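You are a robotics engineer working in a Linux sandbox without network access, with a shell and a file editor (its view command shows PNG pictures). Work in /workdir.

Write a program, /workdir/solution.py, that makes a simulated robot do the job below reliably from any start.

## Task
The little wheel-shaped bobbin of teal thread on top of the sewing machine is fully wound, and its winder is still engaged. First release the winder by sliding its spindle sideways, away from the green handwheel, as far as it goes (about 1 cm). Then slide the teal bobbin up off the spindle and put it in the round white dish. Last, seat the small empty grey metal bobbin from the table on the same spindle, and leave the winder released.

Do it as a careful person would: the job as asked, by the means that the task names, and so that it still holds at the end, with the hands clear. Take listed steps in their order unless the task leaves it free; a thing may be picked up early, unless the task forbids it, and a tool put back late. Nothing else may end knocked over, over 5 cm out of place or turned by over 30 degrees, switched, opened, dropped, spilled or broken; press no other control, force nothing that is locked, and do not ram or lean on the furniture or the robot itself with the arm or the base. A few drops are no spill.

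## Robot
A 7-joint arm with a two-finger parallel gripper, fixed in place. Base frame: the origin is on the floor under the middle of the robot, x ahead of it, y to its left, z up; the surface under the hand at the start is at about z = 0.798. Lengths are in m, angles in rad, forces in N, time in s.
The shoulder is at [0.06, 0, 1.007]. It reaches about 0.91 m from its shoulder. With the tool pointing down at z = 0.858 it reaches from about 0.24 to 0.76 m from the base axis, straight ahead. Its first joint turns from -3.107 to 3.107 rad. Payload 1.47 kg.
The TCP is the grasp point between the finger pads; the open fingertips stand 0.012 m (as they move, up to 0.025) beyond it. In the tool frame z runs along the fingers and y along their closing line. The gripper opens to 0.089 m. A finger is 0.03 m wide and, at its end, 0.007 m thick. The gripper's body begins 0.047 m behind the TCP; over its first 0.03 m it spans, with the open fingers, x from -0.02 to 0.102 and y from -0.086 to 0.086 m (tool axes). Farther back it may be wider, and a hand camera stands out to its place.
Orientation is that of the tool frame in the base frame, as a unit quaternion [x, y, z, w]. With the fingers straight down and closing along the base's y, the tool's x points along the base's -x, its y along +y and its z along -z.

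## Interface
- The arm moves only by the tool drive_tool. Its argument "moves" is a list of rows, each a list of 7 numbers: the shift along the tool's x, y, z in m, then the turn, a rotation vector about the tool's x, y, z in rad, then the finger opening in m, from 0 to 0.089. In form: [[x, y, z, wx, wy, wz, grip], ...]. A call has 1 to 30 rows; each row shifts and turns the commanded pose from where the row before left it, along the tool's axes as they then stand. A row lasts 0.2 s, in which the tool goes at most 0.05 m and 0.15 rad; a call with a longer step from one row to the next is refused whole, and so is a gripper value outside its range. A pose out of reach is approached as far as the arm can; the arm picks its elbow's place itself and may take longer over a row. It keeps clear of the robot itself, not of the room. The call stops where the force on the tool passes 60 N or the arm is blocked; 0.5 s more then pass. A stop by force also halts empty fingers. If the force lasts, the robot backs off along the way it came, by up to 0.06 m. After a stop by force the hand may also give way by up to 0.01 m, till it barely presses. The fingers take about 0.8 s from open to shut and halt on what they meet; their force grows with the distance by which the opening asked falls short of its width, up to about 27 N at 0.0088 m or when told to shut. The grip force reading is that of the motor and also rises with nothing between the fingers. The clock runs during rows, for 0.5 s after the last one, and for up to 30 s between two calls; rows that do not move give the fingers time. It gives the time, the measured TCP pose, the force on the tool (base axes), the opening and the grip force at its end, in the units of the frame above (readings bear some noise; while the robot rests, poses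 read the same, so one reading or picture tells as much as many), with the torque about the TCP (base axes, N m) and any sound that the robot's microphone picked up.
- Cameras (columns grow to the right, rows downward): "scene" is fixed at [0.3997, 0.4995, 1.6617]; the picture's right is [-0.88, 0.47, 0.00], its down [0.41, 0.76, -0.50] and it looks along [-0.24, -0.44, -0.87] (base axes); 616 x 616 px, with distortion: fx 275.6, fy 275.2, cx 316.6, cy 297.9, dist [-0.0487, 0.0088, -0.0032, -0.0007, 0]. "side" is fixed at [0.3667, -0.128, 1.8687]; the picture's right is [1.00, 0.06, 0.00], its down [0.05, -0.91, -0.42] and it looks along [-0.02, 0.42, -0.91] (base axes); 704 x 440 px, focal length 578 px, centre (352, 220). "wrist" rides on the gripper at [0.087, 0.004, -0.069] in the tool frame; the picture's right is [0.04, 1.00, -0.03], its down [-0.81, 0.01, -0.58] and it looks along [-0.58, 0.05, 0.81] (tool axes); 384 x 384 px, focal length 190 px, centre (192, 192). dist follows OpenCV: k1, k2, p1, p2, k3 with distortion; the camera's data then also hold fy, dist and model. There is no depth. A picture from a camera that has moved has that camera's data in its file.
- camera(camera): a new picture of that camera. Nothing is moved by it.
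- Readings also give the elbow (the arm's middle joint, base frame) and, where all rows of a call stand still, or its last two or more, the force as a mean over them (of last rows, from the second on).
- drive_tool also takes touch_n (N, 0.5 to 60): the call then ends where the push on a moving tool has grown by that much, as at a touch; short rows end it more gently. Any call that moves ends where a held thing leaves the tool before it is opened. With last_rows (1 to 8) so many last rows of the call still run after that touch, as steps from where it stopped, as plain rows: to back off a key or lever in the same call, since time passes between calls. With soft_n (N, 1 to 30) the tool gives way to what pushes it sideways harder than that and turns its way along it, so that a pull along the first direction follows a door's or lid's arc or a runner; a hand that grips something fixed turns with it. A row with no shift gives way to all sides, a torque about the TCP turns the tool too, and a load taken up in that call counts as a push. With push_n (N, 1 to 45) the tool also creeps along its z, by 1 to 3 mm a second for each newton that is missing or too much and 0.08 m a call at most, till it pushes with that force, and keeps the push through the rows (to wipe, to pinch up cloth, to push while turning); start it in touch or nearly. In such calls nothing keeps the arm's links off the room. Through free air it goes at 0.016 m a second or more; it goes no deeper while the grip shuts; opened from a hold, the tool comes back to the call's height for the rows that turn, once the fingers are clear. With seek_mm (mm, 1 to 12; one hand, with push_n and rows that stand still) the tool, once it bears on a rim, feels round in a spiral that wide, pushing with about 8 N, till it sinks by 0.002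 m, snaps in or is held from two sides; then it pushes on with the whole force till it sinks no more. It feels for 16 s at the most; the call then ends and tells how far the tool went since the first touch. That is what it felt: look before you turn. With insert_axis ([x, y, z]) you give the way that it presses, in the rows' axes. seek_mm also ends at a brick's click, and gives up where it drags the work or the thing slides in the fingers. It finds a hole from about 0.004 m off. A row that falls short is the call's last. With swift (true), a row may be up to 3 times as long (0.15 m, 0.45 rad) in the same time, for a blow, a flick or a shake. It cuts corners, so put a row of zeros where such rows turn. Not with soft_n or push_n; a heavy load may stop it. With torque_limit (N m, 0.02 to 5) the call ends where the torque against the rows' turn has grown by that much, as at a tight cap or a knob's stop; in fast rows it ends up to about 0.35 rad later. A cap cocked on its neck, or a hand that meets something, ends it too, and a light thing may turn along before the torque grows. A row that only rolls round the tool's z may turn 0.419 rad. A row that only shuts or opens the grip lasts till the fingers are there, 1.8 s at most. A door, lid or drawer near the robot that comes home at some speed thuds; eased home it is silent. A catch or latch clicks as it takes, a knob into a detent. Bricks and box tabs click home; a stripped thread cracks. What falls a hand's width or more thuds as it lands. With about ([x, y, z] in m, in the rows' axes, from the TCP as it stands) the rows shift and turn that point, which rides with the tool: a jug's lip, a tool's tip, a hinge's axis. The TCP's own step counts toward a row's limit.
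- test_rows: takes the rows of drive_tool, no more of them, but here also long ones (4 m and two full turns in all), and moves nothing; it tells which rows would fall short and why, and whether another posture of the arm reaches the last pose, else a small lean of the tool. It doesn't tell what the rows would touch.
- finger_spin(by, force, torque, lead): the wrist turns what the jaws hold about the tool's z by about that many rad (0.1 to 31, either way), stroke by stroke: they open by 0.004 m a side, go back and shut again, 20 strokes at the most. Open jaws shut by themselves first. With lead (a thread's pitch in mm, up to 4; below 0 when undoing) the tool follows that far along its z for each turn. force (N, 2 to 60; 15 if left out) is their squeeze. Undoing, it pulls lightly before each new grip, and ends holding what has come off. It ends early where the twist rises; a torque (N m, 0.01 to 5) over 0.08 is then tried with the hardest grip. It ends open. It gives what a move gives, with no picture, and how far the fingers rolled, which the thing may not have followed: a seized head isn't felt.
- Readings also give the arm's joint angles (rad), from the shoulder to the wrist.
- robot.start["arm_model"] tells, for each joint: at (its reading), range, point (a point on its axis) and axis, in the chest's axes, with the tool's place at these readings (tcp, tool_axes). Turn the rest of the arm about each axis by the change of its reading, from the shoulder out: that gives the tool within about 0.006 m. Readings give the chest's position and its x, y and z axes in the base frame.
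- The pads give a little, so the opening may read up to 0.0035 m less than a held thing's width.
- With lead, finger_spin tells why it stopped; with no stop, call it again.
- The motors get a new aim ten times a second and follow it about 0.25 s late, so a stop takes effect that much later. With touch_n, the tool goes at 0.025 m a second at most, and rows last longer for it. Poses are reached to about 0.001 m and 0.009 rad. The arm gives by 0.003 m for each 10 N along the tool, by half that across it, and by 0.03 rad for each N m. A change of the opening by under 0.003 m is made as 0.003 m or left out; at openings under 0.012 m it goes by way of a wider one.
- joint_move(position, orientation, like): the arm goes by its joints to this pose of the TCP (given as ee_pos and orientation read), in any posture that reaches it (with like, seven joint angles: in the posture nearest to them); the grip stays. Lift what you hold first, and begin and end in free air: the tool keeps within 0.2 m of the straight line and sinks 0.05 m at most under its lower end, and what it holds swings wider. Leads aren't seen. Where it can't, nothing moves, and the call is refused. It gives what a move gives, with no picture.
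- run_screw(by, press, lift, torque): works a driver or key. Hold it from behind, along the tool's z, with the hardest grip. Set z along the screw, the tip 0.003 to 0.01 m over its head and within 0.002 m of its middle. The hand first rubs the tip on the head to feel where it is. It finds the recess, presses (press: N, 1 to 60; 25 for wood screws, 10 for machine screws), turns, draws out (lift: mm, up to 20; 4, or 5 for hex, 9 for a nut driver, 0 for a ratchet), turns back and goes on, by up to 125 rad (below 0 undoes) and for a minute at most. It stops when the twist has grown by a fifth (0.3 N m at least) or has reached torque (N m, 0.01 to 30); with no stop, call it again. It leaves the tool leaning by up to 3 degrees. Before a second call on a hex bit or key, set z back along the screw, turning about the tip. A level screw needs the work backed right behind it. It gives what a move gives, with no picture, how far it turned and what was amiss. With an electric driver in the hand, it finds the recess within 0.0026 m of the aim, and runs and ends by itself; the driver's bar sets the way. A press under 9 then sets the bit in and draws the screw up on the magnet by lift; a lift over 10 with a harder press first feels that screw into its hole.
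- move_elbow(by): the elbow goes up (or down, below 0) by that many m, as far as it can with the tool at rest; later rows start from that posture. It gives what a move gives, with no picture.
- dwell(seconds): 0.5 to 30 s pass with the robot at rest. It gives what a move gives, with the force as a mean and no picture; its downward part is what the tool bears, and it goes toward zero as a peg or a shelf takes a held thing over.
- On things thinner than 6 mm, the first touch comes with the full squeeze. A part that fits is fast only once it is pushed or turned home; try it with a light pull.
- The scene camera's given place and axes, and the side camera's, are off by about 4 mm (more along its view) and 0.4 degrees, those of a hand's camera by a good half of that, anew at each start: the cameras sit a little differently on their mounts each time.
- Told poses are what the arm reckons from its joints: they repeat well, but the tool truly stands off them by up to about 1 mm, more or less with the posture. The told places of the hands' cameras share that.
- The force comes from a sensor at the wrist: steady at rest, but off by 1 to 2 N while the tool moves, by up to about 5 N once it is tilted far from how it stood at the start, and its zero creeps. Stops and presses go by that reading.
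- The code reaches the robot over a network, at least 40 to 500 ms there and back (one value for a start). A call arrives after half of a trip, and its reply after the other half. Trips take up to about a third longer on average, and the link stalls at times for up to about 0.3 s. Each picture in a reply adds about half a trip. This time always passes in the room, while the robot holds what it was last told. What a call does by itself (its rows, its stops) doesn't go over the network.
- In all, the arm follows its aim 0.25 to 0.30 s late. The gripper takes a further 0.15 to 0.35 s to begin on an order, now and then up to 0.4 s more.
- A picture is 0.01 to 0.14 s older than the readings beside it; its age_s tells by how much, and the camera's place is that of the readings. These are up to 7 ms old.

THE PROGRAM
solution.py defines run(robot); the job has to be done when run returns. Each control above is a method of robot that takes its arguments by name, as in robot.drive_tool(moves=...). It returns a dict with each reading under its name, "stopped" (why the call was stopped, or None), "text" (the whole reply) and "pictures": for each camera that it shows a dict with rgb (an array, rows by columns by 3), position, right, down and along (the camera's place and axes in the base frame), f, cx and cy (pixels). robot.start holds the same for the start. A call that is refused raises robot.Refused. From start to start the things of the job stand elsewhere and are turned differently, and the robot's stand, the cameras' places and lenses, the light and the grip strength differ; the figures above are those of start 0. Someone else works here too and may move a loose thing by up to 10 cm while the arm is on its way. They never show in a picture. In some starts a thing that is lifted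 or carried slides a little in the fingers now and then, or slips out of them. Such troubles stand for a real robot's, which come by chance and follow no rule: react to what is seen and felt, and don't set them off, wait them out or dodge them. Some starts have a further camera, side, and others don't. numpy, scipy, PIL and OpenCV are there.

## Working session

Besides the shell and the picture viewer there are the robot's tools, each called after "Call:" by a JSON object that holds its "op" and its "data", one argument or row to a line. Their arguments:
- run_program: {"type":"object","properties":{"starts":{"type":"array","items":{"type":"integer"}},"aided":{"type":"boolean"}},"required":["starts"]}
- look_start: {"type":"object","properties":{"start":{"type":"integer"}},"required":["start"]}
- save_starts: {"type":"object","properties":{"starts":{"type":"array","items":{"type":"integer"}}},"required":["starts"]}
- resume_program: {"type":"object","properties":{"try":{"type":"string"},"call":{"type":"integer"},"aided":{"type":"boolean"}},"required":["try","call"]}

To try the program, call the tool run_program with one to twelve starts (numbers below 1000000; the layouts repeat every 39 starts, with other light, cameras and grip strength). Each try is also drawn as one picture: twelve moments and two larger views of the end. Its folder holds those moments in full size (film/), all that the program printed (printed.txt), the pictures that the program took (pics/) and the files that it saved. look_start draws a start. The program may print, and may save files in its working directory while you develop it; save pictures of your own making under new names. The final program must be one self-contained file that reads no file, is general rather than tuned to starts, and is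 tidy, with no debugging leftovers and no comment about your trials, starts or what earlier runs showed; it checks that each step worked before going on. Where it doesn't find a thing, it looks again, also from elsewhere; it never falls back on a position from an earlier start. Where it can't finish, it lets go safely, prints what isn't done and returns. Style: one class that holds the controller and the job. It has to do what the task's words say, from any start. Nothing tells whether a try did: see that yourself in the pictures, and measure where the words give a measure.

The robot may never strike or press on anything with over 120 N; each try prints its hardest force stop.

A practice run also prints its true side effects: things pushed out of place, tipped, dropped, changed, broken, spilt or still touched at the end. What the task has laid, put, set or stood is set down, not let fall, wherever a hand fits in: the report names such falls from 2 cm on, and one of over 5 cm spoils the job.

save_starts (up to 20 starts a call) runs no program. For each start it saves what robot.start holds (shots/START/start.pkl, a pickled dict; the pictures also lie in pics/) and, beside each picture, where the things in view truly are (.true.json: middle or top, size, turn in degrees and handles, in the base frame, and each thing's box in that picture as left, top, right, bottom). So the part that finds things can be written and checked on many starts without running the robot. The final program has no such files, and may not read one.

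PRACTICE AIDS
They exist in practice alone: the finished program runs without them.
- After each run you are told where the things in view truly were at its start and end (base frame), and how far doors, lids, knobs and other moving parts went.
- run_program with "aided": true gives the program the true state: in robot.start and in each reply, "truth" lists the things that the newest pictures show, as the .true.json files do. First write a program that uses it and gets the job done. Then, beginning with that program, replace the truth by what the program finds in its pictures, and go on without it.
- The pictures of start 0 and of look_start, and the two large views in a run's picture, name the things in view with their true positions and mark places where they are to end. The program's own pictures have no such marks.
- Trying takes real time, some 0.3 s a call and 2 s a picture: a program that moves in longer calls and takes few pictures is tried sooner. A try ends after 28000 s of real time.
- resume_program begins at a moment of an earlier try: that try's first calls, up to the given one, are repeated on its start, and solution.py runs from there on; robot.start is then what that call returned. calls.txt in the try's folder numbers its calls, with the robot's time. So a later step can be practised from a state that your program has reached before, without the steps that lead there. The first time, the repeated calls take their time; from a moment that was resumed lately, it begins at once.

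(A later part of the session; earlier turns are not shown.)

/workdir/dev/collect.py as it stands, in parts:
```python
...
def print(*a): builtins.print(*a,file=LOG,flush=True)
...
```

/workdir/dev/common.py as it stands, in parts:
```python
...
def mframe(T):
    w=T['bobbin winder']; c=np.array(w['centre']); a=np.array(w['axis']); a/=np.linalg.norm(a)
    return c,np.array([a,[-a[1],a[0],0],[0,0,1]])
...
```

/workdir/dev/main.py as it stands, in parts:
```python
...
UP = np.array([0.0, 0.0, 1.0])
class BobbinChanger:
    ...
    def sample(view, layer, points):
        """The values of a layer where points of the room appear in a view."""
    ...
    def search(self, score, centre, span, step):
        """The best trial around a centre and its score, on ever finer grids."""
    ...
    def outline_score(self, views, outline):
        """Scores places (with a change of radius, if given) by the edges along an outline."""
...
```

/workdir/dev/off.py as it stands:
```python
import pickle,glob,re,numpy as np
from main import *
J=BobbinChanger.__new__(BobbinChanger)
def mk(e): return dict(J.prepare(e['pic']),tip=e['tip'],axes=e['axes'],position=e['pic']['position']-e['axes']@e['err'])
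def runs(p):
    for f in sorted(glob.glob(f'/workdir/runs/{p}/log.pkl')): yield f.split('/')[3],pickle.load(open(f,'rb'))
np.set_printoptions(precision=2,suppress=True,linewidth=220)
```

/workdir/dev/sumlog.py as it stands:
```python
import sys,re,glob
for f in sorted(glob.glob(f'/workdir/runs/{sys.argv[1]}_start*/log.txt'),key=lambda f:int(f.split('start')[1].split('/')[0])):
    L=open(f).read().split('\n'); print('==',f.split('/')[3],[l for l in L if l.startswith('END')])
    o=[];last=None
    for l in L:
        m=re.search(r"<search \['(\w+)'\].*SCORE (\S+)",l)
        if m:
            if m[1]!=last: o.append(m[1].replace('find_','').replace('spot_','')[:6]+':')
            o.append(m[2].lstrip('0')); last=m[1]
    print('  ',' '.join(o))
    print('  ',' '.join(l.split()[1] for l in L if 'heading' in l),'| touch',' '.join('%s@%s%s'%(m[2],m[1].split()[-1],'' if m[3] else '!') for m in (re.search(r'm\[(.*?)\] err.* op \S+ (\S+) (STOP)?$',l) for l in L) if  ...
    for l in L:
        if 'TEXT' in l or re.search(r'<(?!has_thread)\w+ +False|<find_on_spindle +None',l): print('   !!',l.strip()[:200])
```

Call:
{"op": "run_program", "data": {
  "starts": [39,40,41,42,43,44,45,46,47,48],
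  "aided": true
}}

```text
start 39: the program ran to its end; ended at 183 s after 110 calls; force stops 0; side effects: none; picture: runs/019_start39/film.png
truly, at the start (base frame, m): bobbin winder middle [0.512, 0.299, 1.073], slid to 0.012 (shut 0.0, open 0.012); bobbin middle [0.512, 0.299, 1.085], turned -49.0 degrees; sorting dish top [0.365, 0.126, 0.806], turned -144.0 degrees; empty bobbin middle [0.458, 0.077, 0.804], turned 87.0 degrees; bobbin winder spindle top [0.512, 0.299, 1.073], turned -49.0 degrees; spool of thread middle [0.471, 0.385, 1.099], turned -49.0 degrees; stitch length dial middle [0.453, 0.261, 1.006], turned to -30.0 degrees (shut -90.0, open 90.0); take-up lever middle [0.32, 0.462, 1.054], slid to 0.0001 (shut 0.0, open 0.05); handwheel middle [0.557, 0.252, 1.013], turned to -0.0 degrees (shut 0.0, open 360.0); sew key middle [0.435, 0.287, 0.92], slid to -0.0 (shut 0.0, open 0.003); reverse key middle [0.455, 0.264, 0.92], slid to -0.0 (shut 0.0, open 0.003); sewing machine power key middle [0.476, 0.24, 0.92], slid to -0.0 (shut 0.0, open 0.003); sewing machine middle [0.42, 0.407, 0.961], turned -49.0 degrees; presser foot lever middle [0.399, 0.455, 0.944], turned to -0.0 degrees (shut 0.0, open 50.0)
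truly, at the end (base frame, m): bobbin winder middle [0.505, 0.308, 1.073], slid to 0.0 (shut 0.0, open 0.012); bobbin middle [0.365, 0.123, 0.811], turned -68.0 degrees; sorting dish top [0.365, 0.126, 0.806], turned -144.0 degrees; empty bobbin middle [0.505, 0.309, 1.078], turned 123.0 degrees; bobbin winder spindle top [0.505, 0.308, 1.073], turned -49.0 degrees; stitch length dial middle [0.453, 0.261, 1.006], turned to -30.0 degrees (shut -90.0, open 90.0); spool of thread middle [0.471, 0.385, 1.099], turned -49.0 degrees; handwheel middle [0.557, 0.252, 1.013], turned to -0.0 degrees (shut 0.0, open 360.0); take-up lever middle [0.32, 0.462, 1.054], slid to 0.0001 (shut 0.0, open 0.05); sewing machine power key middle [0.476, 0.24, 0.92], slid to -0.0 (shut 0.0, open 0.003); sew key middle [0.435, 0.287, 0.92], slid to -0.0 (shut 0.0, open 0.003); sewing machine middle [0.42, 0.407, 0.961], turned -49.0 degrees; presser foot lever middle [0.399, 0.455, 0.944], turned to -0.0 degrees (shut 0.0, open 50.0)
truly, parts that move: bobbin winder slides from 0 (shut) to 12 (open) mm: 12 at the start, -0 to 12 on the way, 0 at the end; stitch length dial turns from -90 (shut) to 90 (open) degrees: -30 at the start, -30 to -30 on the way, -30 at the end; take-up lever slides from 0 (shut) to 50 (open) mm: 0.1 at the start, 0.1 to 0.1 on the way, 0.1 at the end; handwheel turns from 0 (shut) to 360 (open) degrees: -0 at the start, -0 to -0 on the way, -0 at the end; sew key slides from 0 (shut) to 3 (open) mm: -0 at the start, -0 to -0 on the way, -0 at the end; reverse key slides from 0 (shut) to 3 (open) mm: -0 at the start, -0 to -0 on the way, -0 at the end; sewing machine power key slides from 0 (shut) to 3 (open) mm: -0 at the start, -0 to -0 on the way, -0 at the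 end; presser foot lever turns from 0 (shut) to 50 (open) degrees: -0 at the start, -0 to -0 on the way, -0 at the end

start 40: the program ran to its end; ended at 181 s after 115 calls; force stops 0; side effects: none; picture: runs/019_start40/film.png
truly, at the start (base frame, m): bobbin winder middle [0.481, 0.34, 1.084], slid to 0.012 (shut 0.0, open 0.012); bobbin middle [0.481, 0.34, 1.096], turned -48.0 degrees; sorting dish top [0.244, 0.286, 0.816], turned -91.0 degrees; empty bobbin middle [0.418, 0.115, 0.815], turned -50.0 degrees; bobbin winder spindle top [0.481, 0.34, 1.084], turned -48.0 degrees; stitch length dial middle [0.422, 0.3, 1.017], turned to -30.0 degrees (shut -90.0, open 90.0); handwheel middle [0.527, 0.294, 1.024], turned to -0.0 degrees (shut 0.0, open 360.0); spool of thread middle [0.437, 0.425, 1.11], turned -48.0 degrees; sewing machine power key middle [0.446, 0.28, 0.931], slid to -0.0 (shut 0.0, open 0.003); reverse key middle [0.424, 0.303, 0.931], slid to -0.0 (shut 0.0, open 0.003); sew key middle [0.404, 0.325, 0.931], slid to -0.0 (shut 0.0, open 0.003); felt dusting block middle [0.347, 0.088, 0.822], turned 33.0 degrees
truly, at the end (base frame, m): bobbin winder middle [0.473, 0.349, 1.084], slid to 0.0 (shut 0.0, open 0.012); bobbin middle [0.246, 0.287, 0.822], turned -50.0 degrees; sorting dish top [0.244, 0.286, 0.816], turned -91.0 degrees; empty bobbin middle [0.473, 0.349, 1.089], turned -32.0 degrees; bobbin winder spindle top [0.473, 0.349, 1.084], turned -48.0 degrees; stitch length dial middle [0.422, 0.3, 1.017], turned to -30.0 degrees (shut -90.0, open 90.0); spool of thread middle [0.437, 0.425, 1.11], turned -48.0 degrees; handwheel middle [0.527, 0.294, 1.024], turned to 0.0 degrees (shut 0.0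, open 360.0); take-up lever middle [0.284, 0.497, 1.065], slid to 0.0001 (shut 0.0, open 0.05); reverse key middle [0.424, 0.303, 0.931], slid to -0.0 (shut 0.0, open 0.003); sewing machine power key middle [0.446, 0.28, 0.931], slid to -0.0 (shut 0.0, open 0.003); sew key middle [0.404, 0.325, 0.931], slid to -0.0 (shut 0.0, open 0.003); sewing machine middle [0.385, 0.445, 0.972], turned -48.0 degrees
truly, parts that move: bobbin winder slides from 0 (shut) to 12 (open) mm: 12 at the start, -0 to 12 on the way, 0 at the end; stitch length dial turns from -90 (shut) to 90 (open) degrees: -30 at the start, -30 to -30 on the way, -30 at the end; handwheel turns from 0 (shut) to 360 (open) degrees: -0 at the start, -0 to -0 on the way, 0 at the end; sewing machine power key slides from 0 (shut) to 3 (open) mm: -0 at the start, -0 to -0 on the way, -0 at the end; reverse key slides from 0 (shut) to 3 (open) mm: -0 at the start, -0 to -0 on the way, -0 at the end; sew key slides from 0 (shut) to 3 (open) mm: -0 at the start, -0 to -0 on the way, -0 at the end; take-up lever slides from 0 (shut) to 50 (open) mm: 0.1 at the start, 0.1 to 0.1 on the way, 0.1 at the end; bobbin cover slides from 0 (shut) to 38 (open) mm: 0 at the start, 0 to 0 on the way, 0 at the end

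start 41: the program ran to its end; ended at 174 s after 108 calls; force stops 0; side effects: none; picture: runs/019_start41/film.png
truly, at the start (base frame, m): bobbin winder middle [0.53, 0.37, 1.07], slid to 0.012 (shut 0.0, open 0.012); bobbin middle [0.53, 0.37, 1.083], turned -46.0 degrees; sorting dish top [0.283, 0.3, 0.802], turned 32.0 degrees; empty bobbin middle [0.416, 0.202, 0.801], turned 178.0 degrees; bobbin winder spindle top [0.53, 0.37, 1.07], turned -46.0 degrees; stitch length dial middle [0.473, 0.329, 1.003], turned to -30.0 degrees (shut -90.0, open 90.0); spool of thread middle [0.485, 0.454, 1.097], turned -46.0 degrees; handwheel middle [0.578, 0.325, 1.01], turned to -0.0 degrees (shut 0.0, open 360.0); take-up lever middle [0.33, 0.523, 1.051], slid to 0.0001 (shut 0.0, open 0.05); reverse key middle [0.475, 0.333, 0.917], slid to -0.0 (shut 0.0, open 0.003); sew key middle [0.454, 0.354, 0.917], slid to -0.0 (shut 0.0, open 0.003); sewing machine power key middle [0.497, 0.309, 0.917], slid to -0.0 (shut 0.0, open 0.003); sewing machine middle [0.433, 0.473, 0.958], turned -46.0 degrees
truly, at the end (base frame, m): bobbin winder middle [0.522, 0.379, 1.07], slid to 0.0 (shut 0.0, open 0.012); bobbin middle [0.283, 0.298, 0.808], turned -17.0 degrees; sorting dish top [0.283, 0.3, 0.802], turned 32.0 degrees; empty bobbin middle [0.523, 0.379, 1.076], turned -153.0 degrees; bobbin winder spindle top [0.522, 0.379, 1.07], turned -46.0 degrees; spool of thread middle [0.485, 0.454, 1.097], turned -46.0 degrees; stitch length dial middle [0.473, 0.329, 1.003], turned to -30.0 degrees (shut -90.0, open 90.0); handwheel middle [0.578, 0.325, 1.01], turned to -0.0 degrees (shut 0.0, open 360.0); take-up lever middle [0.33, 0.523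, 1.051], slid to 0.0001 (shut 0.0, open 0.05); sewing machine power key middle [0.497, 0.309, 0.917], slid to -0.0 (shut 0.0, open 0.003); sew key middle [0.454, 0.354, 0.917], slid to -0.0 (shut 0.0, open 0.003); sewing machine middle [0.433, 0.473, 0.958], turned -46.0 degrees
truly, parts that move: bobbin winder slides from 0 (shut) to 12 (open) mm: 12 at the start, -0 to 12 on the way, 0 at the end; stitch length dial turns from -90 (shut) to 90 (open) degrees: -30 at the start, -30 to -30 on the way, -30 at the end; handwheel turns from 0 (shut) to 360 (open) degrees: -0 at the start, -0 to -0 on the way, -0 at the end; take-up lever slides from 0 (shut) to 50 (open) mm: 0.1 at the start, 0.1 to 0.1 on the way, 0.1 at the end; reverse key slides from 0 (shut) to 3 (open) mm: -0 at the start, -0 to -0 on the way, -0 at the end; sew key slides from 0 (shut) to 3 (open) mm: -0 at the start, -0 to -0 on the way, -0 at the end; sewing machine power key slides from 0 (shut) to 3 (open) mm: -0 at the start, -0 to -0 on the way, -0 at the end; bobbin cover slides from 0 (shut) to 38 (open) mm: 0 at the start, 0 to 0 on the way, 0 at the end

start 42: the program ran to its end; ended at 202 s after 107 calls; force stops 0; side effects: none; picture: runs/019_start42/film.png
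truly, at the start (base frame, m): bobbin winder middle [0.523, 0.33, 1.079], slid to 0.012 (shut 0.0, open 0.012); bobbin middle [0.523, 0.33, 1.092], turned -46.0 degrees; sorting dish top [0.371, 0.219, 0.811], turned 50.0 degrees; empty bobbin middle [0.475, 0.138, 0.81], turned 118.0 degrees; bobbin winder spindle top [0.523, 0.33, 1.079], turned -46.0 degrees; take-up lever middle [0.322, 0.481, 1.061], slid to 0.0001 (shut 0.0, open 0.05); spool of thread middle [0.477, 0.413, 1.106], turned -46.0 degrees; stitch length dial middle [0.466, 0.289, 1.013], turned to -30.0 degrees (shut -90.0, open 90.0); sew key middle [0.447, 0.313, 0.927], slid to -0.0 (shut 0.0, open 0.003); presser foot lever middle [0.401, 0.478, 0.95], turned to -0.0 degrees (shut 0.0, open 50.0); handwheel middle [0.571, 0.285, 1.02], turned to -0.0 degrees (shut 0.0, open 360.0); reverse key middle [0.468, 0.292, 0.927], slid to -0.0 (shut 0.0, open 0.003); sewing machine middle [0.425, 0.432, 0.968], turned -46.0 degrees; sewing machine power key middle [0.49, 0.269, 0.927], slid to -0.0 (shut 0.0, open 0.003); bobbin cover middle [0.307, 0.485, 0.876], slid to 0.0 (shut 0.0, open 0.038); presser foot middle [0.349, 0.526, 0.899], slid to -0.0 (shut 0.0, open 0.013)
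truly, at the end (base frame, m): bobbin winder middle [0.515, 0.338, 1.079], slid to 0.0 (shut 0.0, open 0.012); bobbin middle [0.373, 0.22, 0.817], turned -95.0 degrees; sorting dish top [0.372, 0.221, 0.811], turned 50.0 degrees; empty bobbin middle [0.515, 0.339, 1.085], turned -150.0 degrees; bobbin winder spindle top [0.515, 0.338, 1.079], turned -46.0 degrees; stitch length dial middle [0.466, 0.289, 1.013], turned to -30.0 degrees (shut -90.0, open 90.0); spool of thread middle [0.477, 0.413, 1.106], turned -46.0 degrees; handwheel middle [0.571, 0.285, 1.02], turned to -0.0 degrees (shut 0.0, open 360.0); reverse key middle [0.468, 0.292, 0.927], slid to -0.0 (shut 0.0, open 0.003); sewing machine power key middle [0.49, 0.269, 0.927], slid to -0.0 (shut 0.0, open 0.003); sew key middle [0.447, 0.313, 0.927], slid to -0.0 (shut 0.0, open 0.003); sewing machine middle [0.425, 0.432, 0.968], turned -46.0 degrees; presser foot lever middle [0.401, 0.478, 0.95], turned to -0.0 degrees (shut 0.0, open 50.0)
truly, parts that move: bobbin winder slides from 0 (shut) to 12 (open) mm: 12 at the start, -0 to 12 on the way, 0 at the end; take-up lever slides from 0 (shut) to 50 (open) mm: 0.1 at the start, 0.1 to 0.1 on the way, 0.1 at the end; stitch length dial turns from -90 (shut) to 90 (open) degrees: -30 at the start, -30 to -30 on the way, -30 at the end; sew key slides from 0 (shut) to 3 (open) mm: -0 at the start, -0 to -0 on the way, -0 at the end; presser foot lever turns from 0 (shut) to 50 (open) degrees: -0 at the start, -0 to -0 on the way, -0 at the end; handwheel turns from 0 (shut) to 360 (open) degrees: -0 at the start, -0 to -0 on the way, -0 at the end; reverse key slides from 0 (shut) to 3 (open) mm: -0 at the start, -0 to -0 on the way, -0 at the end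; sewing machine power key slides from 0 (shut) to 3 (open) mm: -0 at the start, -0 to -0 on the way, -0 at the end

start 43: the program ran to its end; ended at 186 s after 111 calls; force stops 0; side effects: none; picture: runs/019_start43/film.png
truly, at the start (base frame, m): bobbin winder middle [0.494, 0.313, 1.069], slid to 0.012 (shut 0.0, open 0.012); bobbin middle [0.494, 0.313, 1.082], turned -52.0 degrees; sorting dish top [0.269, 0.237, 0.802], turned 166.0 degrees; empty bobbin middle [0.369, 0.161, 0.801], turned 10.0 degrees; bobbin winder spindle top [0.494, 0.313, 1.069], turned -52.0 degrees; stitch length dial middle [0.433, 0.278, 1.003], turned to -30.0 degrees (shut -90.0, open 90.0); handwheel middle [0.536, 0.264, 1.01], turned to -0.0 degrees (shut 0.0, open 360.0); sewing machine power key middle [0.454, 0.255, 0.917], slid to -0.0 (shut 0.0, open 0.003); spool of thread middle [0.457, 0.401, 1.096], turned -52.0 degrees
truly, at the end (base frame, m): bobbin winder middle [0.486, 0.322, 1.069], slid to 0.0 (shut 0.0, open 0.012); bobbin middle [0.268, 0.237, 0.808], turned -38.0 degrees; sorting dish top [0.27, 0.238, 0.802], turned 166.0 degrees; empty bobbin middle [0.487, 0.322, 1.075], turned 37.0 degrees; bobbin winder spindle top [0.486, 0.322, 1.069], turned -52.0 degrees; spool of thread middle [0.457, 0.401, 1.096], turned -52.0 degrees; stitch length dial middle [0.433, 0.278, 1.003], turned to -30.0 degrees (shut -90.0, open 90.0); handwheel middle [0.536, 0.264, 1.01], turned to -0.0 degrees (shut 0.0, open 360.0); reverse key middle [0.435, 0.281, 0.917], slid to -0.0 (shut 0.0, open 0.003); sewing machine power key middle [0.454, 0.256, 0.917], slid to -0.0 (shut 0.0, open 0.003); sew key middle [0.416, 0.304, 0.917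], slid to -0.0 (shut 0.0, open 0.003); sewing machine middle [0.406, 0.425, 0.958], turned -52.0 degrees
truly, parts that move: bobbin winder slides from 0 (shut) to 12 (open) mm: 12 at the start, -0 to 12 on the way, 0 at the end; stitch length dial turns from -90 (shut) to 90 (open) degrees: -30 at the start, -30 to -30 on the way, -30 at the end; handwheel turns from 0 (shut) to 360 (open) degrees: -0 at the start, -0 to -0 on the way, -0 at the end; sewing machine power key slides from 0 (shut) to 3 (open) mm: -0 at the start, -0 to -0 on the way, -0 at the end; sew key slides from 0 (shut) to 3 (open) mm: -0 at the start, -0 to -0 on the way, -0 at the end; reverse key slides from 0 (shut) to 3 (open) mm: -0 at the start, -0 to -0 on the way, -0 at the end; bobbin cover slides from 0 (shut) to 38 (open) mm: 0 at the start, 0 to 0 on the way, 0 at the end; presser foot slides from 0 (shut) to 13 (open) mm: -0 at the start, -0 to -0 on the way, -0 at the end

start 44: the program ran to its end; ended at 171 s after 99 calls; force stops 0; side effects: none; picture: runs/019_start44/film.png
truly, at the start (base frame, m): bobbin winder middle [0.627, -0.095, 1.077], slid to 0.012 (shut 0.0, open 0.012); bobbin middle [0.627, -0.095, 1.09], turned -91.0 degrees; sorting dish top [0.433, -0.041, 0.809], turned 59.0 degrees; empty bobbin middle [0.458, -0.199, 0.808], turned -98.0 degrees; bobbin winder spindle top [0.627, -0.095, 1.077], turned -91.0 degrees; stitch length dial middle [0.558, -0.084, 1.01], turned to -30.0 degrees (shut -90.0, open 90.0); handwheel middle [0.629, -0.16, 1.017], turned to -0.0 degrees (shut 0.0, open 360.0)
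truly, at the end (base frame, m): bobbin winder middle [0.628, -0.083, 1.077], slid to 0.0 (shut 0.0, open 0.012); bobbin middle [0.434, -0.042, 0.815], turned -56.0 degrees; sorting dish top [0.434, -0.041, 0.809], turned 59.0 degrees; empty bobbin middle [0.628, -0.083, 1.083], turned -72.0 degrees; bobbin winder spindle top [0.628, -0.083, 1.077], turned -91.0 degrees; stitch length dial middle [0.558, -0.084, 1.01], turned to -30.0 degrees (shut -90.0, open 90.0); spool of thread middle [0.654, -0.003, 1.104], turned -91.0 degrees; handwheel middle [0.629, -0.16, 1.017], turned to -0.0 degrees (shut 0.0, open 360.0); sewing machine power key middle [0.561, -0.115, 0.924], slid to -0.0 (shut 0.0, open 0.003); sew key middle [0.562, -0.053, 0.924], slid to -0.0 (shut 0.0, open 0.003); sewing machine middle [0.63, 0.047, 0.965], turned -91.0 degrees
truly, parts that move: bobbin winder slides from 0 (shut) to 12 (open) mm: 12 at the start, -0 to 12 on the way, 0 at the end; stitch length dial turns from -90 (shut) to 90 (open) degrees: -30 at the start, -30 to -30 on the way, -30 at the end; handwheel turns from 0 (shut) to 360 (open) degrees: -0 at the start, -0 to -0 on the way, -0 at the end; sew key slides from 0 (shut) to 3 (open) mm: -0 at the start, -0 to -0 on the way, -0 at the end; reverse key slides from 0 (shut) to 3 (open) mm: -0 at the start, -0 to -0 on the way, -0 at the end; presser foot lever turns from 0 (shut) to 50 (open) degrees: -0 at the start, -0 to -0 on the way, -0 at the end; sewing machine power key slides from 0 (shut) to 3 (open) mm: -0 at the start, -0 to -0 on the way, -0 at the end; presser foot slides from 0 (shut) to 13 (open) mm: -0 at the start, -0 to -0 on the way, -0 at the end

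start 45: the program ran to its end; ended at 174 s after 109 calls; force stops 0; side effects: none; picture: runs/019_start45/film.png
truly, at the start (base frame, m): bobbin winder middle [0.481, 0.352, 1.076], slid to 0.012 (shut 0.0, open 0.012); bobbin middle [0.481, 0.352, 1.089], turned -44.0 degrees; sorting dish top [0.262, 0.297, 0.809], turned 144.0 degrees; empty bobbin middle [0.289, 0.133, 0.808], turned -49.0 degrees; bobbin winder spindle top [0.481, 0.352, 1.076], turned -44.0 degrees; stitch length dial middle [0.425, 0.309, 1.01], turned to -30.0 degrees (shut -90.0, open 90.0); spool of thread middle [0.432, 0.434, 1.103], turned -44.0 degrees; handwheel middle [0.53, 0.309, 1.017], turned to -0.0 degrees (shut 0.0, open 360.0); take-up lever middle [0.274, 0.496, 1.058], slid to 0.0001 (shut 0.0, open 0.05); reverse key middle [0.427, 0.312, 0.924], slid to -0.0 (shut 0.0, open 0.003); sewing machine power key middle [0.45, 0.29, 0.924], slid to -0.0 (shut 0.0, open 0.003); sew key middle [0.405, 0.333, 0.924], slid to -0.0 (shut 0.0, open 0.003); sewing machine middle [0.379, 0.451, 0.965], turned -44.0 degrees
truly, at the end (base frame, m): bobbin winder middle [0.472, 0.36, 1.076], slid to 0.0 (shut 0.0, open 0.012); bobbin middle [0.264, 0.294, 0.815], turned -14.0 degrees; sorting dish top [0.262, 0.297, 0.809], turned 144.0 degrees; empty bobbin middle [0.472, 0.36, 1.082], turned -28.0 degrees; bobbin winder spindle top [0.472, 0.36, 1.076], turned -44.0 degrees; stitch length dial middle [0.425, 0.309, 1.01], turned to -30.0 degrees (shut -90.0, open 90.0); spool of thread middle [0.432, 0.434, 1.103], turned -44.0 degrees; handwheel middle [0.53, 0.309, 1.017], turned to -0.0 degrees (shut 0.0, open 360.0); take-up lever middle [0.274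, 0.496, 1.058], slid to 0.0001 (shut 0.0, open 0.05); reverse key middle [0.427, 0.312, 0.924], slid to -0.0 (shut 0.0, open 0.003); sewing machine power key middle [0.45, 0.29, 0.924], slid to -0.0 (shut 0.0, open 0.003); sew key middle [0.405, 0.333, 0.924], slid to -0.0 (shut 0.0, open 0.003); sewing machine middle [0.379, 0.451, 0.965], turned -44.0 degrees
truly, parts that move: bobbin winder slides from 0 (shut) to 12 (open) mm: 12 at the start, -0 to 12 on the way, 0 at the end; stitch length dial turns from -90 (shut) to 90 (open) degrees: -30 at the start, -30 to -30 on the way, -30 at the end; handwheel turns from 0 (shut) to 360 (open) degrees: -0 at the start, -0 to -0 on the way, -0 at the end; take-up lever slides from 0 (shut) to 50 (open) mm: 0.1 at the start, 0.1 to 0.1 on the way, 0.1 at the end; reverse key slides from 0 (shut) to 3 (open) mm: -0 at the start, -0 to -0 on the way, -0 at the end; sewing machine power key slides from 0 (shut) to 3 (open) mm: -0 at the start, -0 to -0 on the way, -0 at the end; sew key slides from 0 (shut) to 3 (open) mm: -0 at the start, -0 to -0 on the way, -0 at the end; bobbin cover slides from 0 (shut) to 38 (open) mm: 0 at the start, 0 to 0 on the way, 0 at the end

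start 46: the program ran to its end; ended at 194 s after 112 calls; force stops 0; side effects: none; picture: runs/019_start46/film.png
truly, at the start (base frame, m): bobbin winder middle [0.453, 0.377, 1.076], slid to 0.012 (shut 0.0, open 0.012); bobbin middle [0.453, 0.377, 1.089], turned -46.0 degrees; sorting dish top [0.222, 0.313, 0.808], turned 134.0 degrees; empty bobbin middle [0.415, 0.161, 0.807], turned 17.0 degrees; bobbin winder spindle top [0.453, 0.377, 1.076], turned -46.0 degrees; spool of thread middle [0.407, 0.46, 1.103], turned -46.0 degrees; stitch length dial middle [0.396, 0.335, 1.009], turned to -30.0 degrees (shut -90.0, open 90.0)
truly, at the end (base frame, m): bobbin winder middle [0.445, 0.385, 1.076], slid to 0.0 (shut 0.0, open 0.012); bobbin middle [0.222, 0.316, 0.814], turned -26.0 degrees; sorting dish top [0.222, 0.313, 0.808], turned 135.0 degrees; empty bobbin middle [0.445, 0.386, 1.082], turned 37.0 degrees; bobbin winder spindle top [0.445, 0.385, 1.076], turned -46.0 degrees; stitch length dial middle [0.396, 0.335, 1.009], turned to -30.0 degrees (shut -90.0, open 90.0); spool of thread middle [0.407, 0.46, 1.103], turned -46.0 degrees; handwheel middle [0.501, 0.332, 1.016], turned to -0.0 degrees (shut 0.0, open 360.0); reverse key middle [0.398, 0.338, 0.923], slid to -0.0 (shut 0.0, open 0.003); sewing machine power key middle [0.42, 0.315, 0.923], slid to -0.0 (shut 0.0, open 0.003); sew key middle [0.377, 0.36, 0.923], slid to -0.0 (shut 0.0, open 0.003); sewing machine middle [0.354, 0.478, 0.964], turned -46.0 degrees
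truly, parts that move: bobbin winder slides from 0 (shut) to 12 (open) mm: 12 at the start, -0 to 12 on the way, 0 at the end; stitch length dial turns from -90 (shut) to 90 (open) degrees: -30 at the start, -30 to -30 on the way, -30 at the end; handwheel turns from 0 (shut) to 360 (open) degrees: -0 at the start, -0 to -0 on the way, -0 at the end; sew key slides from 0 (shut) to 3 (open) mm: -0 at the start, -0 to -0 on the way, -0 at the end; reverse key slides from 0 (shut) to 3 (open) mm: -0 at the start, -0 to -0 on the way, -0 at the end; sewing machine power key slides from 0 (shut) to 3 (open) mm: -0 at the start, -0 to -0 on the way, -0 at the end; bobbin cover slides from 0 (shut) to 38 (open) mm: 0 at the start, 0 to 0 on the way, 0 at the end

start 47: the program ran to its end; ended at 209 s after 108 calls; force stops 0; side effects: none; picture: runs/019_start47/film.png
truly, at the start (base frame, m): bobbin winder middle [0.436, 0.414, 1.065], slid to 0.012 (shut 0.0, open 0.012); bobbin middle [0.436, 0.414, 1.077], turned -38.0 degrees; sorting dish top [0.236, 0.243, 0.798], turned 87.0 degrees; empty bobbin middle [0.372, 0.217, 0.796], turned 55.0 degrees; bobbin winder spindle top [0.436, 0.414, 1.065], turned -38.0 degrees; stitch length dial middle [0.385, 0.365, 0.998], turned to -30.0 degrees (shut -90.0, open 90.0); handwheel middle [0.489, 0.376, 1.005], turned to -0.0 degrees (shut 0.0, open 360.0); spool of thread middle [0.379, 0.49, 1.091], turned -38.0 degrees; sewing machine power key middle [0.411, 0.349, 0.912], slid to -0.0 (shut 0.0, open 0.003); reverse key middle [0.386, 0.368, 0.912], slid to -0.0 (shut 0.0, open 0.003); sew key middle [0.363, 0.387, 0.912], slid to -0.0 (shut 0.0, open 0.003); felt dusting block middle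 [0.351, 0.133, 0.803], turned 52.0 degrees
truly, at the end (base frame, m): bobbin winder middle [0.426, 0.421, 1.065], slid to 0.0 (shut 0.0, open 0.012); bobbin middle [0.236, 0.244, 0.803], turned -50.0 degrees; sorting dish top [0.236, 0.243, 0.798], turned 87.0 degrees; empty bobbin middle [0.427, 0.421, 1.07], turned 8.0 degrees; bobbin winder spindle top [0.426, 0.421, 1.065], turned -38.0 degrees; stitch length dial middle [0.385, 0.365, 0.998], turned to -30.0 degrees (shut -90.0, open 90.0); spool of thread middle [0.379, 0.49, 1.091], turned -38.0 degrees; handwheel middle [0.489, 0.376, 1.005], turned to -0.0 degrees (shut 0.0, open 360.0); reverse key middle [0.386, 0.368, 0.912], slid to -0.0 (shut 0.0, open 0.003); sewing machine power key middle [0.411, 0.349, 0.912], slid to -0.0 (shut 0.0, open 0.003); sew key middle [0.363, 0.387, 0.912], slid to -0.0 (shut 0.0, open 0.003); sewing machine middle [0.324, 0.501, 0.953], turned -38.0 degrees
truly, parts that move: bobbin winder slides from 0 (shut) to 12 (open) mm: 12 at the start, -0 to 12 on the way, 0 at the end; stitch length dial turns from -90 (shut) to 90 (open) degrees: -30 at the start, -30 to -30 on the way, -30 at the end; handwheel turns from 0 (shut) to 360 (open) degrees: -0 at the start, -0 to -0 on the way, -0 at the end; sewing machine power key slides from 0 (shut) to 3 (open) mm: -0 at the start, -0 to -0 on the way, -0 at the end; reverse key slides from 0 (shut) to 3 (open) mm: -0 at the start, -0 to -0 on the way, -0 at the end; sew key slides from 0 (shut) to 3 (open) mm: -0 at the start, -0 to -0 on the way, -0 at the end; bobbin cover slides from 0 (shut) to 38 (open) mm: 0 at the start, 0 to 0 on the way, 0 at the end

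start 48: the program ran to its end; ended at 193 s after 102 calls; force stops 0; side effects: none; picture: runs/019_start48/film.png
truly, at the start (base frame, m): bobbin winder middle [0.481, 0.369, 1.065], slid to 0.012 (shut 0.0, open 0.012); bobbin middle [0.481, 0.37, 1.077], turned -45.0 degrees; sorting dish top [0.283, 0.292, 0.797], turned 22.0 degrees; empty bobbin middle [0.333, 0.136, 0.796], turned -138.0 degrees; bobbin winder spindle top [0.481, 0.369, 1.065], turned -45.0 degrees; spool of thread middle [0.434, 0.453, 1.091], turned -45.0 degrees; take-up lever middle [0.278, 0.519, 1.046], slid to 0.0001 (shut 0.0, open 0.05); stitch length dial middle [0.424, 0.328, 0.998], turned to -30.0 degrees (shut -90.0, open 90.0); sew key middle [0.405, 0.352, 0.912], slid to -0.0 (shut 0.0, open 0.003); handwheel middle [0.529, 0.325, 1.005], turned to -0.0 degrees (shut 0.0, open 360.0); reverse key middle [0.426, 0.331, 0.912], slid to -0.0 (shut 0.0, open 0.003); presser foot lever middle [0.357, 0.517, 0.936], turned to -0.0 degrees (shut 0.0, open 50.0); sewing machine middle [0.381, 0.471, 0.953], turned -45.0 degrees; sewing machine power key middle [0.448, 0.308, 0.912], slid to -0.0 (shut 0.0, open 0.003); bobbin cover middle [0.263, 0.523, 0.861], slid to 0.0 (shut 0.0, open 0.038); sorting dish middle [0.283, 0.292, 0.808], turned 22.0 degrees
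truly, at the end (base frame, m): bobbin winder middle [0.472, 0.378, 1.065], slid to 0.0 (shut 0.0, open 0.012); bobbin middle [0.284, 0.29, 0.803], turned -5.0 degrees; sorting dish top [0.283, 0.292, 0.797], turned 22.0 degrees; empty bobbin middle [0.473, 0.378, 1.07], turned -79.0 degrees; bobbin winder spindle top [0.472, 0.378, 1.065], turned -45.0 degrees; stitch length dial middle [0.424, 0.328, 0.998], turned to -30.0 degrees (shut -90.0, open 90.0); spool of thread middle [0.434, 0.453, 1.091], turned -45.0 degrees; handwheel middle [0.529, 0.325, 1.005], turned to 0.0 degrees (shut 0.0, open 360.0); sewing machine power key middle [0.448, 0.308, 0.912], slid to -0.0 (shut 0.0, open 0.003); sew key middle [0.405, 0.352, 0.912], slid to -0.0 (shut 0.0, open 0.003); sewing machine middle [0.381, 0.471, 0.953], turned -45.0 degrees; presser foot lever middle [0.357, 0.517, 0.936], turned to -0.0 degrees (shut 0.0, open 50.0)
truly, parts that move: bobbin winder slides from 0 (shut) to 12 (open) mm: 12 at the start, -0 to 12 on the way, 0 at the end; take-up lever slides from 0 (shut) to 50 (open) mm: 0.1 at the start, 0.1 to 0.1 on the way, 0.1 at the end; stitch length dial turns from -90 (shut) to 90 (open) degrees: -30 at the start, -30 to -30 on the way, -30 at the end; sew key slides from 0 (shut) to 3 (open) mm: -0 at the start, -0 to -0 on the way, -0 at the end; handwheel turns from 0 (shut) to 360 (open) degrees: -0 at the start, -0 to -0 on the way, 0 at the end; reverse key slides from 0 (shut) to 3 (open) mm: -0 at the start, -0 to -0 on the way, -0 at the end; presser foot lever turns from 0 (shut) to 50 (open) degrees: -0 at the start, -0 to -0 on the way, -0 at the end; sewing machine power key slides from 0 (shut) to 3 (open) mm: -0 at the start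, -0 to -0 on the way, -0 at the end
```

```bash
cd /workdir/dev && python3 sumlog.py 019 | cut -c1-330
```

```text
== 019_start39 ['END t 182.8 cpu 6 lean 0.0']
   machin: 2.13 2.08 on_spi: .52 .55 calibr: 3.90 on_spi: .50 disc: .47 dish: .59 .63 .45 .38 lay_in: .52 dish: .61 fetch: .50 pick_u: .44 .57 .51 .48 disc: .47 look_a: .64 disc: .48
   0.00 -0.10 | touch 3@5.2! 6@5.2 9@4.8 8@4.8 2.5@-267.1 2.5@-274.9 3@14.5 4@14.7 10@14.5 10@25.2 16@23.4 30@21.3 42@11.3 52@11.6 6@11.4 9@11.5 | [' [ -1.1  -0.1 -11.1]', ' [ -1.1  -0.2 -11. ]']  ('b', 'm[  38.2 -226.1 -262. ]', 0) ('e', 'm[-12.1   1.2   5. ]', 0) 0.0
== 019_start40 ['END t 180.8 cpu 6 lean 0.0']
   machin: 1.89 1.94 on_spi: .53 .52 calibr: 4.33 on_spi: .47 disc: .44 dish: .59 .58 .51 .38 lay_in: .47 dish: .61 fetch: .47 pick_u: .50 .50 .48 .46 disc: .44 look_a: .58 disc: .41
   0.00 0.10 | touch 3@3.5! 6@3.5 9@3.5 8@3.5 2.5@-267.8 2.5@-275.4 3@14.3 4@14.3 10@12. 10@22.8 16@22.8 30@20. 42@11.2 52@11.4 6@12.1 9@12.1 | [' [ -0.5   0.1 -10.5]', ' [ -0.5  -0.4 -10.3]']  ('b', 'm[-118.4 -209.8 -262. ]', 0) ('e', 'm[-12.    0.1   5. ]', 0) 0.0
== 019_start41 ['END t 174.3 cpu 6 lean 0.05']
   machin: 1.79 1.94 on_spi: .56 .52 calibr: 4.39 on_spi: .46 disc: .42 dish: .61 .55 .46 .51 lay_in: .47 dish: .56 fetch: .43 pick_u: .44 .50 .43 .49 disc: .43 look_a: .55 disc: .41
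   0.00 -0.50 | touch 3@5.8! 6@5.2 9@5.2 8@5.2 2.5@-266.9 2.5@-274.1 3@14.7 4@16.5 10@7.9 10@18.4 16@11.6 30@11.5 6@12.3 9@12.3 | [' [ -1.2  -0.1 -10.4]', ' [ -1.2  -0.4 -11.8]']  ('b', 'm[-118.9 -228.1 -262. ]', 0) ('e', 'm[-11.3   1.2   6. ]', 0) 0.0
== 019_start42 ['END t 202.1 cpu 6 lean 0.0']
   machin: 2.32 1.99 on_spi: .58 .56 calibr: 4.89 on_spi: .49 disc: .49 dish: .64 .59 .45 .51 lay_in: .54 dish: .58 fetch: .46 pick_u: .53 .55 .52 .48 disc: .48 look_a: .54 disc: .49
   -0.90 -1.20 | touch 3@2.9! 6@3.3 9@3.3 8@5.4 2.5@-267.7 2.5@-274.9 3@5.7 4@5.7 10@3.5 10@23.5 16@21.2 30@11.5 42@11.5 6@12.4 9@12.4 | [' [  0.3   0.2 -10.6]', ' [  0.3  -0.2 -19.9]']  ('b', 'm[ -24.4 -184.4 -262. ]', 0) ('e', 'm[-12.    0.5   6. ]', 0) 0.0
== 019_start43 ['END t 186.1 cpu 7 lean 0.0']
   machin: 1.63 2.07 on_spi: .59 .57 calibr: 4.89 on_spi: .51 disc: .49 dish: .52 .45 .46 .48 lay_in: .54 dish: .52 fetch: .50 pick_u: .50 .02 fetch: .45 pick_u: .46 .53 .52 .48 disc: .49 look_a: .66 disc: .49
   0.00 -0.70 -0.20 | touch 3@4.7! 6@4.5 9@4.5 8@28.! 2.5@-266.1 2.5@-274. 3@4.8 4@5. 10@1.2 10@12.3 16@12.2 6@13.2 9@13.1 | [' None', ' [  0.4  -0.2 -10.8]', ' [  0.4  -0.2 -11. ]']  ('b', 'm[ -79.7 -224.7 -261. ]', 0) ('e', 'm[-11.4   0.    6. ]', 0) 0.0
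   !! <pick_up  False held None
== 019_start44 ['END t 170.7 cpu 6 lean 0.0']
   machin: 1.49 2.08 on_spi: .60 .57 calibr: 3.43 on_spi: .52 disc: .53 dish: .57 .58 .44 .57 lay_in: .46 dish: .57 fetch: .50 pick_u: .50 .53 .49 .48 disc: .53 look_a: .67 disc: .50
   0.70 0.00 | touch 3@4.2! 6@4.3 9@4.3 8@28.2! 2.5@-267.8 2.5@-275.2 3@13.4 4@13.4 10@0.2 10@11.3 16@11.3 6@12.7 9@12.7 | [' [ -1.   -0.1 -10.7]', ' [ -1.    0.5 -10. ]']  ('b', 'm[ -49.1 -194.  -262. ]', 0) ('e', 'm[-12.    0.8   6. ]', 0) 0.0
== 019_start45 ['END t 173.7 cpu 6 lean 0.0']
   machin: 1.79 1.93 on_spi: .60 .55 calibr: 4.37 on_spi: .50 disc: .48 dish: .56 .48 .57 .58 lay_in: .42 dish: .53 fetch: .47 pick_u: .47 .54 .51 .51 disc: .46 look_a: .65 .61 disc: .48
   0.60 0.00 | touch 3@7.3! 6@7.6 9@7.6 8@31.7! 2.5@-266.3 2.5@-274.4 3@16.6 4@16.8! 3@14.3 4@16.7 10@0.7 10@12.5 16@12.4 6@13.2 9@13.2 | [' [ -1.7   0.2 -10.5]', ' [ -1.7  -0.1 -12.9]', ' [  1.5  -0.5 -15.4]']  ('b', 'm[-116.5 -192.  -261. ]', 0) ('e', 'm[-12.   -0.5   6. ]', 0) 0.0
== 019_start46 ['END t 194.1 cpu 6 lean 0.0']
   machin: 2.10 2.10 on_spi: .62 .56 calibr: 5.16 on_spi: .50 disc: .48 dish: .53 .53 .46 .52 lay_in: .44 dish: .57 fetch: .53 pick_u: .37 .51 .50 .50 disc: .48 look_a: .64 disc: .48
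   0.00 0.00 | touch 3@3.2! 6@3.3 9@3.1 18@2.6 8@2.6 2.5@-267.5 2.5@-274.5 3@15.1 4@15.1 10@15. 10@25.4 16@23.6 30@21.3 42@11.6 52@11.7 6@11.6 9@11.6 | [' [  0.    0.3 -10.9]', ' [  0.    0.1 -10.4]']  ('b', 'm[-117.3 -208.1 -262. ]', 0) ('e', 'm[-12.    0.5   6. ]', 0) 0.0
== 019_start47 ['END t 208.5 cpu 6 lean 0.0']
   machin: 1.67 1.92 on_spi: .57 .53 calibr: 4.42 on_spi: .49 disc: .49 dish: .56 .64 .45 .41 lay_in: .64 dish: .65 fetch: .53 pick_u: .55 .52 .55 .57 disc: .48 look_a: .63 .61 disc: .50
   0.00 1.10 | touch 3@4.8! 6@4.1 9@4.1 8@29.1! 2.5@-267.4 2.5@-275.3 3@16.9 4@17.! 3@13.6 4@13.6 10@0. 10@10.9 16@10.9 6@12.6 9@12.6 | [' [ -2.3   0.4 -10.7]', ' [ -2.3   0.1 -10.3]', ' [  0.9   0.5 -13.3]']  ('b', 'm[ -52.4 -257.2 -262. ]', 0) ('e', 'm[-11.4  -0.    5. ]', 0) 0.0
== 019_start48 ['END t 192.8 cpu 6 lean 0.0']
   machin: 2.11 1.85 on_spi: .48 .49 calibr: 4.70 on_spi: .46 disc: .48 dish: .59 .60 .44 .56 lay_in: .41 dish: .58 fetch: .41 pick_u: .53 .55 .54 .57 disc: .48 look_a: .66 disc: .49
   0.60 -0.70 | touch 3@5.! 6@4.9 9@4.9 8@28.2! 2.5@-267.6 2.5@-275.2 3@14.6 4@17.3 10@0.1 10@11.1 16@11.1 6@12.1 9@12.1 | [' [ -2.1   0.1 -10.6]', ' [ -2.1  -0.2 -10.1]']  ('b', 'm[ -82.1 -195.7 -262. ]', 0) ('e', 'm[-12.    0.6   5. ]', 0) 0.0
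```

```bash
cd /workdir/dev && cat > t13.py <<'EOF'
from off import *
import common,sys
def speck(views,tops):
    ring=J.ring(12); mid=tops[:,None]-0.003*UP
    c=np.min([np.sort(J.sample(v,'shade',mid+0.018*ring),axis=1)[:,1]-J.sample(v,'shade',mid+0.003*ring).mean(axis=1) for v in views],axis=0)
    return np.clip(c,0,0.6)
def surface(P,c,M,dish):
    l=(P-c)@M.T; h=-0.275+0.008*(np.linalg.norm((P-dish)[:,:2],axis=1)<0.059)
    for lo,hi in J.MACHINE_BOXES: h=np.where(np.all((l[:,:2]>lo[:2])&(l[:,:2]<hi[:2]),axis=1),hi[2],h)
    return np.c_[P[:,:2],c[2]+h+0.0117]
R={}
for n,L in list(runs('01[489]*')):
    c,M=common.mframe(L[1]['T']); i=0; seen=set()
    while i<len(L)-1:
        if L[i]['tag']!='survey': i+=1; continue
        V=[mk(L[i]),mk(L[i+1])]; T=L[i+1]['T']; i+=2
        mid=(V[0]['position']+V[1]['position'])/2-0.04*M[1]; spot=tuple(np.round(M@(mid-c)/0.05)[:2].astype(int).tolist())
        if 'empty bobbin' not in T or 'sorting dish' not in T: continue
        e=T['empty bobbin']; key=(spot,tuple(e['centre']))
        if key in seen or L[i-1]['opening']<0.03: continue
        seen.add(key); dish=np.array(T['sorting dish']['top']); out=J.outline_score(V,J.BOBBIN)
        def sc(P,ex):
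            P=surface(P,c,M,dish); return out(P)+0.7*speck(V,P)-sum(np.linalg.norm((P-o)[:,:2],axis=1)<0.02 for o in ex)
        ex=[np.array(T['bobbin']['centre']),c]
        if np.abs(e['centre']-mid)[:2].max()<0.18 and spot[1]<-2:
            p,s=J.search(lambda P:sc(P,ex),np.array(e['centre']),(0.01,0.01,0),0.0016); p=surface(p[None],c,M,dish)
            R.setdefault('rim' if e['tilt']==90 else 'flat',[]).append((s,out(p)[0],speck(V,p)[0],1000*np.linalg.norm((p[0]-e['centre'])[:2])))
        p,s=J.search(lambda P:sc(P,ex+[np.array(e['centre'])]),mid,(0.18,0.18,0),0.0016); p=surface(p[None],c,M,dish)
        R.setdefault(spot,[]).append((s,out(p)[0],speck(V,p)[0],*(M@(p[0]-c))))
for k,v in R.items():
    v=np.array(v); v=v[np.argsort(v[:,0])]; print(k,len(v)); print(v[:5] if k in('flat','rim') else v[-4:])
C=[]
for n,L in runs('01[489]*'):
    for i,e in enumerate(L):
        if e['tag'] in('pick_up','lay_in_dish','hook'):
          for nm in('bobbin','empty bobbin'):
            t=e['T'].get(nm)
            if t and np.linalg.norm((t['centre']-e['tip'])[:2])<0.04 and e['tip'][2]-t['centre'][2]>0.025:
                V=[mk(e)]; out=J.outline_score(V,J.BOBBIN); g=np.r_[t['centre'][:2],t['foot_top_z'][0]+0.0117]
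                p,s=J.search(lambda P:out(P)+0.7*speck(V,P),g,(0.012,0.012,0),0.001); C.append((nm=='bobbin',t['tilt'],s,out(p[None])[0],speck(V,p[None])[0],1000*np.linalg.norm(p-g)))
C=np.array(C)
for m in (C[:,0]==1,(C[:,0]==0)&(C[:,1]!=90),C[:,1]==90): print(m.sum(),C[m][:,2:].min(0),C[m][:,2:].max(0))
EOF
time python3 t13.py
```

```text
flat 36
[[0.32 0.31 0.02 0.25]
 [0.42 0.41 0.01 2.14]
 [0.45 0.45 0.   0.36]
 [0.46 0.39 0.11 0.73]
 [0.47 0.47 0.   0.53]]
(2, -4) 28
[[ 0.28  0.1   0.26  0.12 -0.23 -0.26]
 [ 0.29  0.06  0.33  0.12 -0.23 -0.26]
 [ 0.29  0.07  0.31  0.15 -0.21 -0.26]
 [ 0.29  0.03  0.38 -0.05 -0.22 -0.26]]
(-1, -4) 3
[[ 0.27  0.16  0.16  0.1  -0.26 -0.26]
 [ 0.39  0.11  0.39  0.11 -0.31 -0.26]
 [ 0.41  0.08  0.46  0.06 -0.29 -0.26]]
(-2, -4) 3
[[ 0.22  0.11  0.16 -0.11 -0.31 -0.26]
 [ 0.37  0.11  0.37  0.1  -0.26 -0.26]
 [ 0.4   0.11  0.42  0.06 -0.29 -0.26]]
(-1, 0) 3
[[ 0.39  0.13  0.37  0.03  0.1  -0.26]
 [ 0.4   0.08  0.46  0.04  0.1  -0.26]
 [ 0.54  0.12  0.6   0.03  0.09 -0.26]]
(3, 0) 2
[[ 0.22  0.1   0.18  0.09  0.11 -0.26]
 [ 0.26  0.08  0.26  0.16 -0.   -0.26]]
(-6, -4) 3
[[ 0.14  0.13  0.02 -0.19 -0.34 -0.26]
 [ 0.15  0.15  0.   -0.23 -0.35 -0.26]
 [ 0.21  0.08  0.19 -0.31 -0.09 -0.26]]
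rim 4
[[0.52 0.21 0.45 2.26]
 [0.63 0.21 0.6  4.06]
 [0.68 0.26 0.6  3.2 ]
 [0.72 0.3  0.6  1.64]]
(1, -4) 8
[[ 0.16  0.05  0.15 -0.03 -0.19 -0.26]
 [ 0.16  0.05  0.17 -0.03 -0.19 -0.26]
 [ 0.2   0.03  0.24 -0.07 -0.19 -0.26]
 [ 0.23  0.05  0.25 -0.03 -0.18 -0.26]]
(3, -1) 1
[[ 0.25  0.1   0.22  0.09  0.12 -0.26]]
48 [0.36 0.16 0.   0.  ] [ 0.92  0.65  0.6  16.43]
68 [0.37 0.13 0.   0.11] [ 0.98  0.58  0.6  14.07]
16 [0.57 0.15 0.59 1.79] [0.74 0.32 0.6  5.88]
real	0m40.927s
user	0m37.494s
sys	0m6.652s
```

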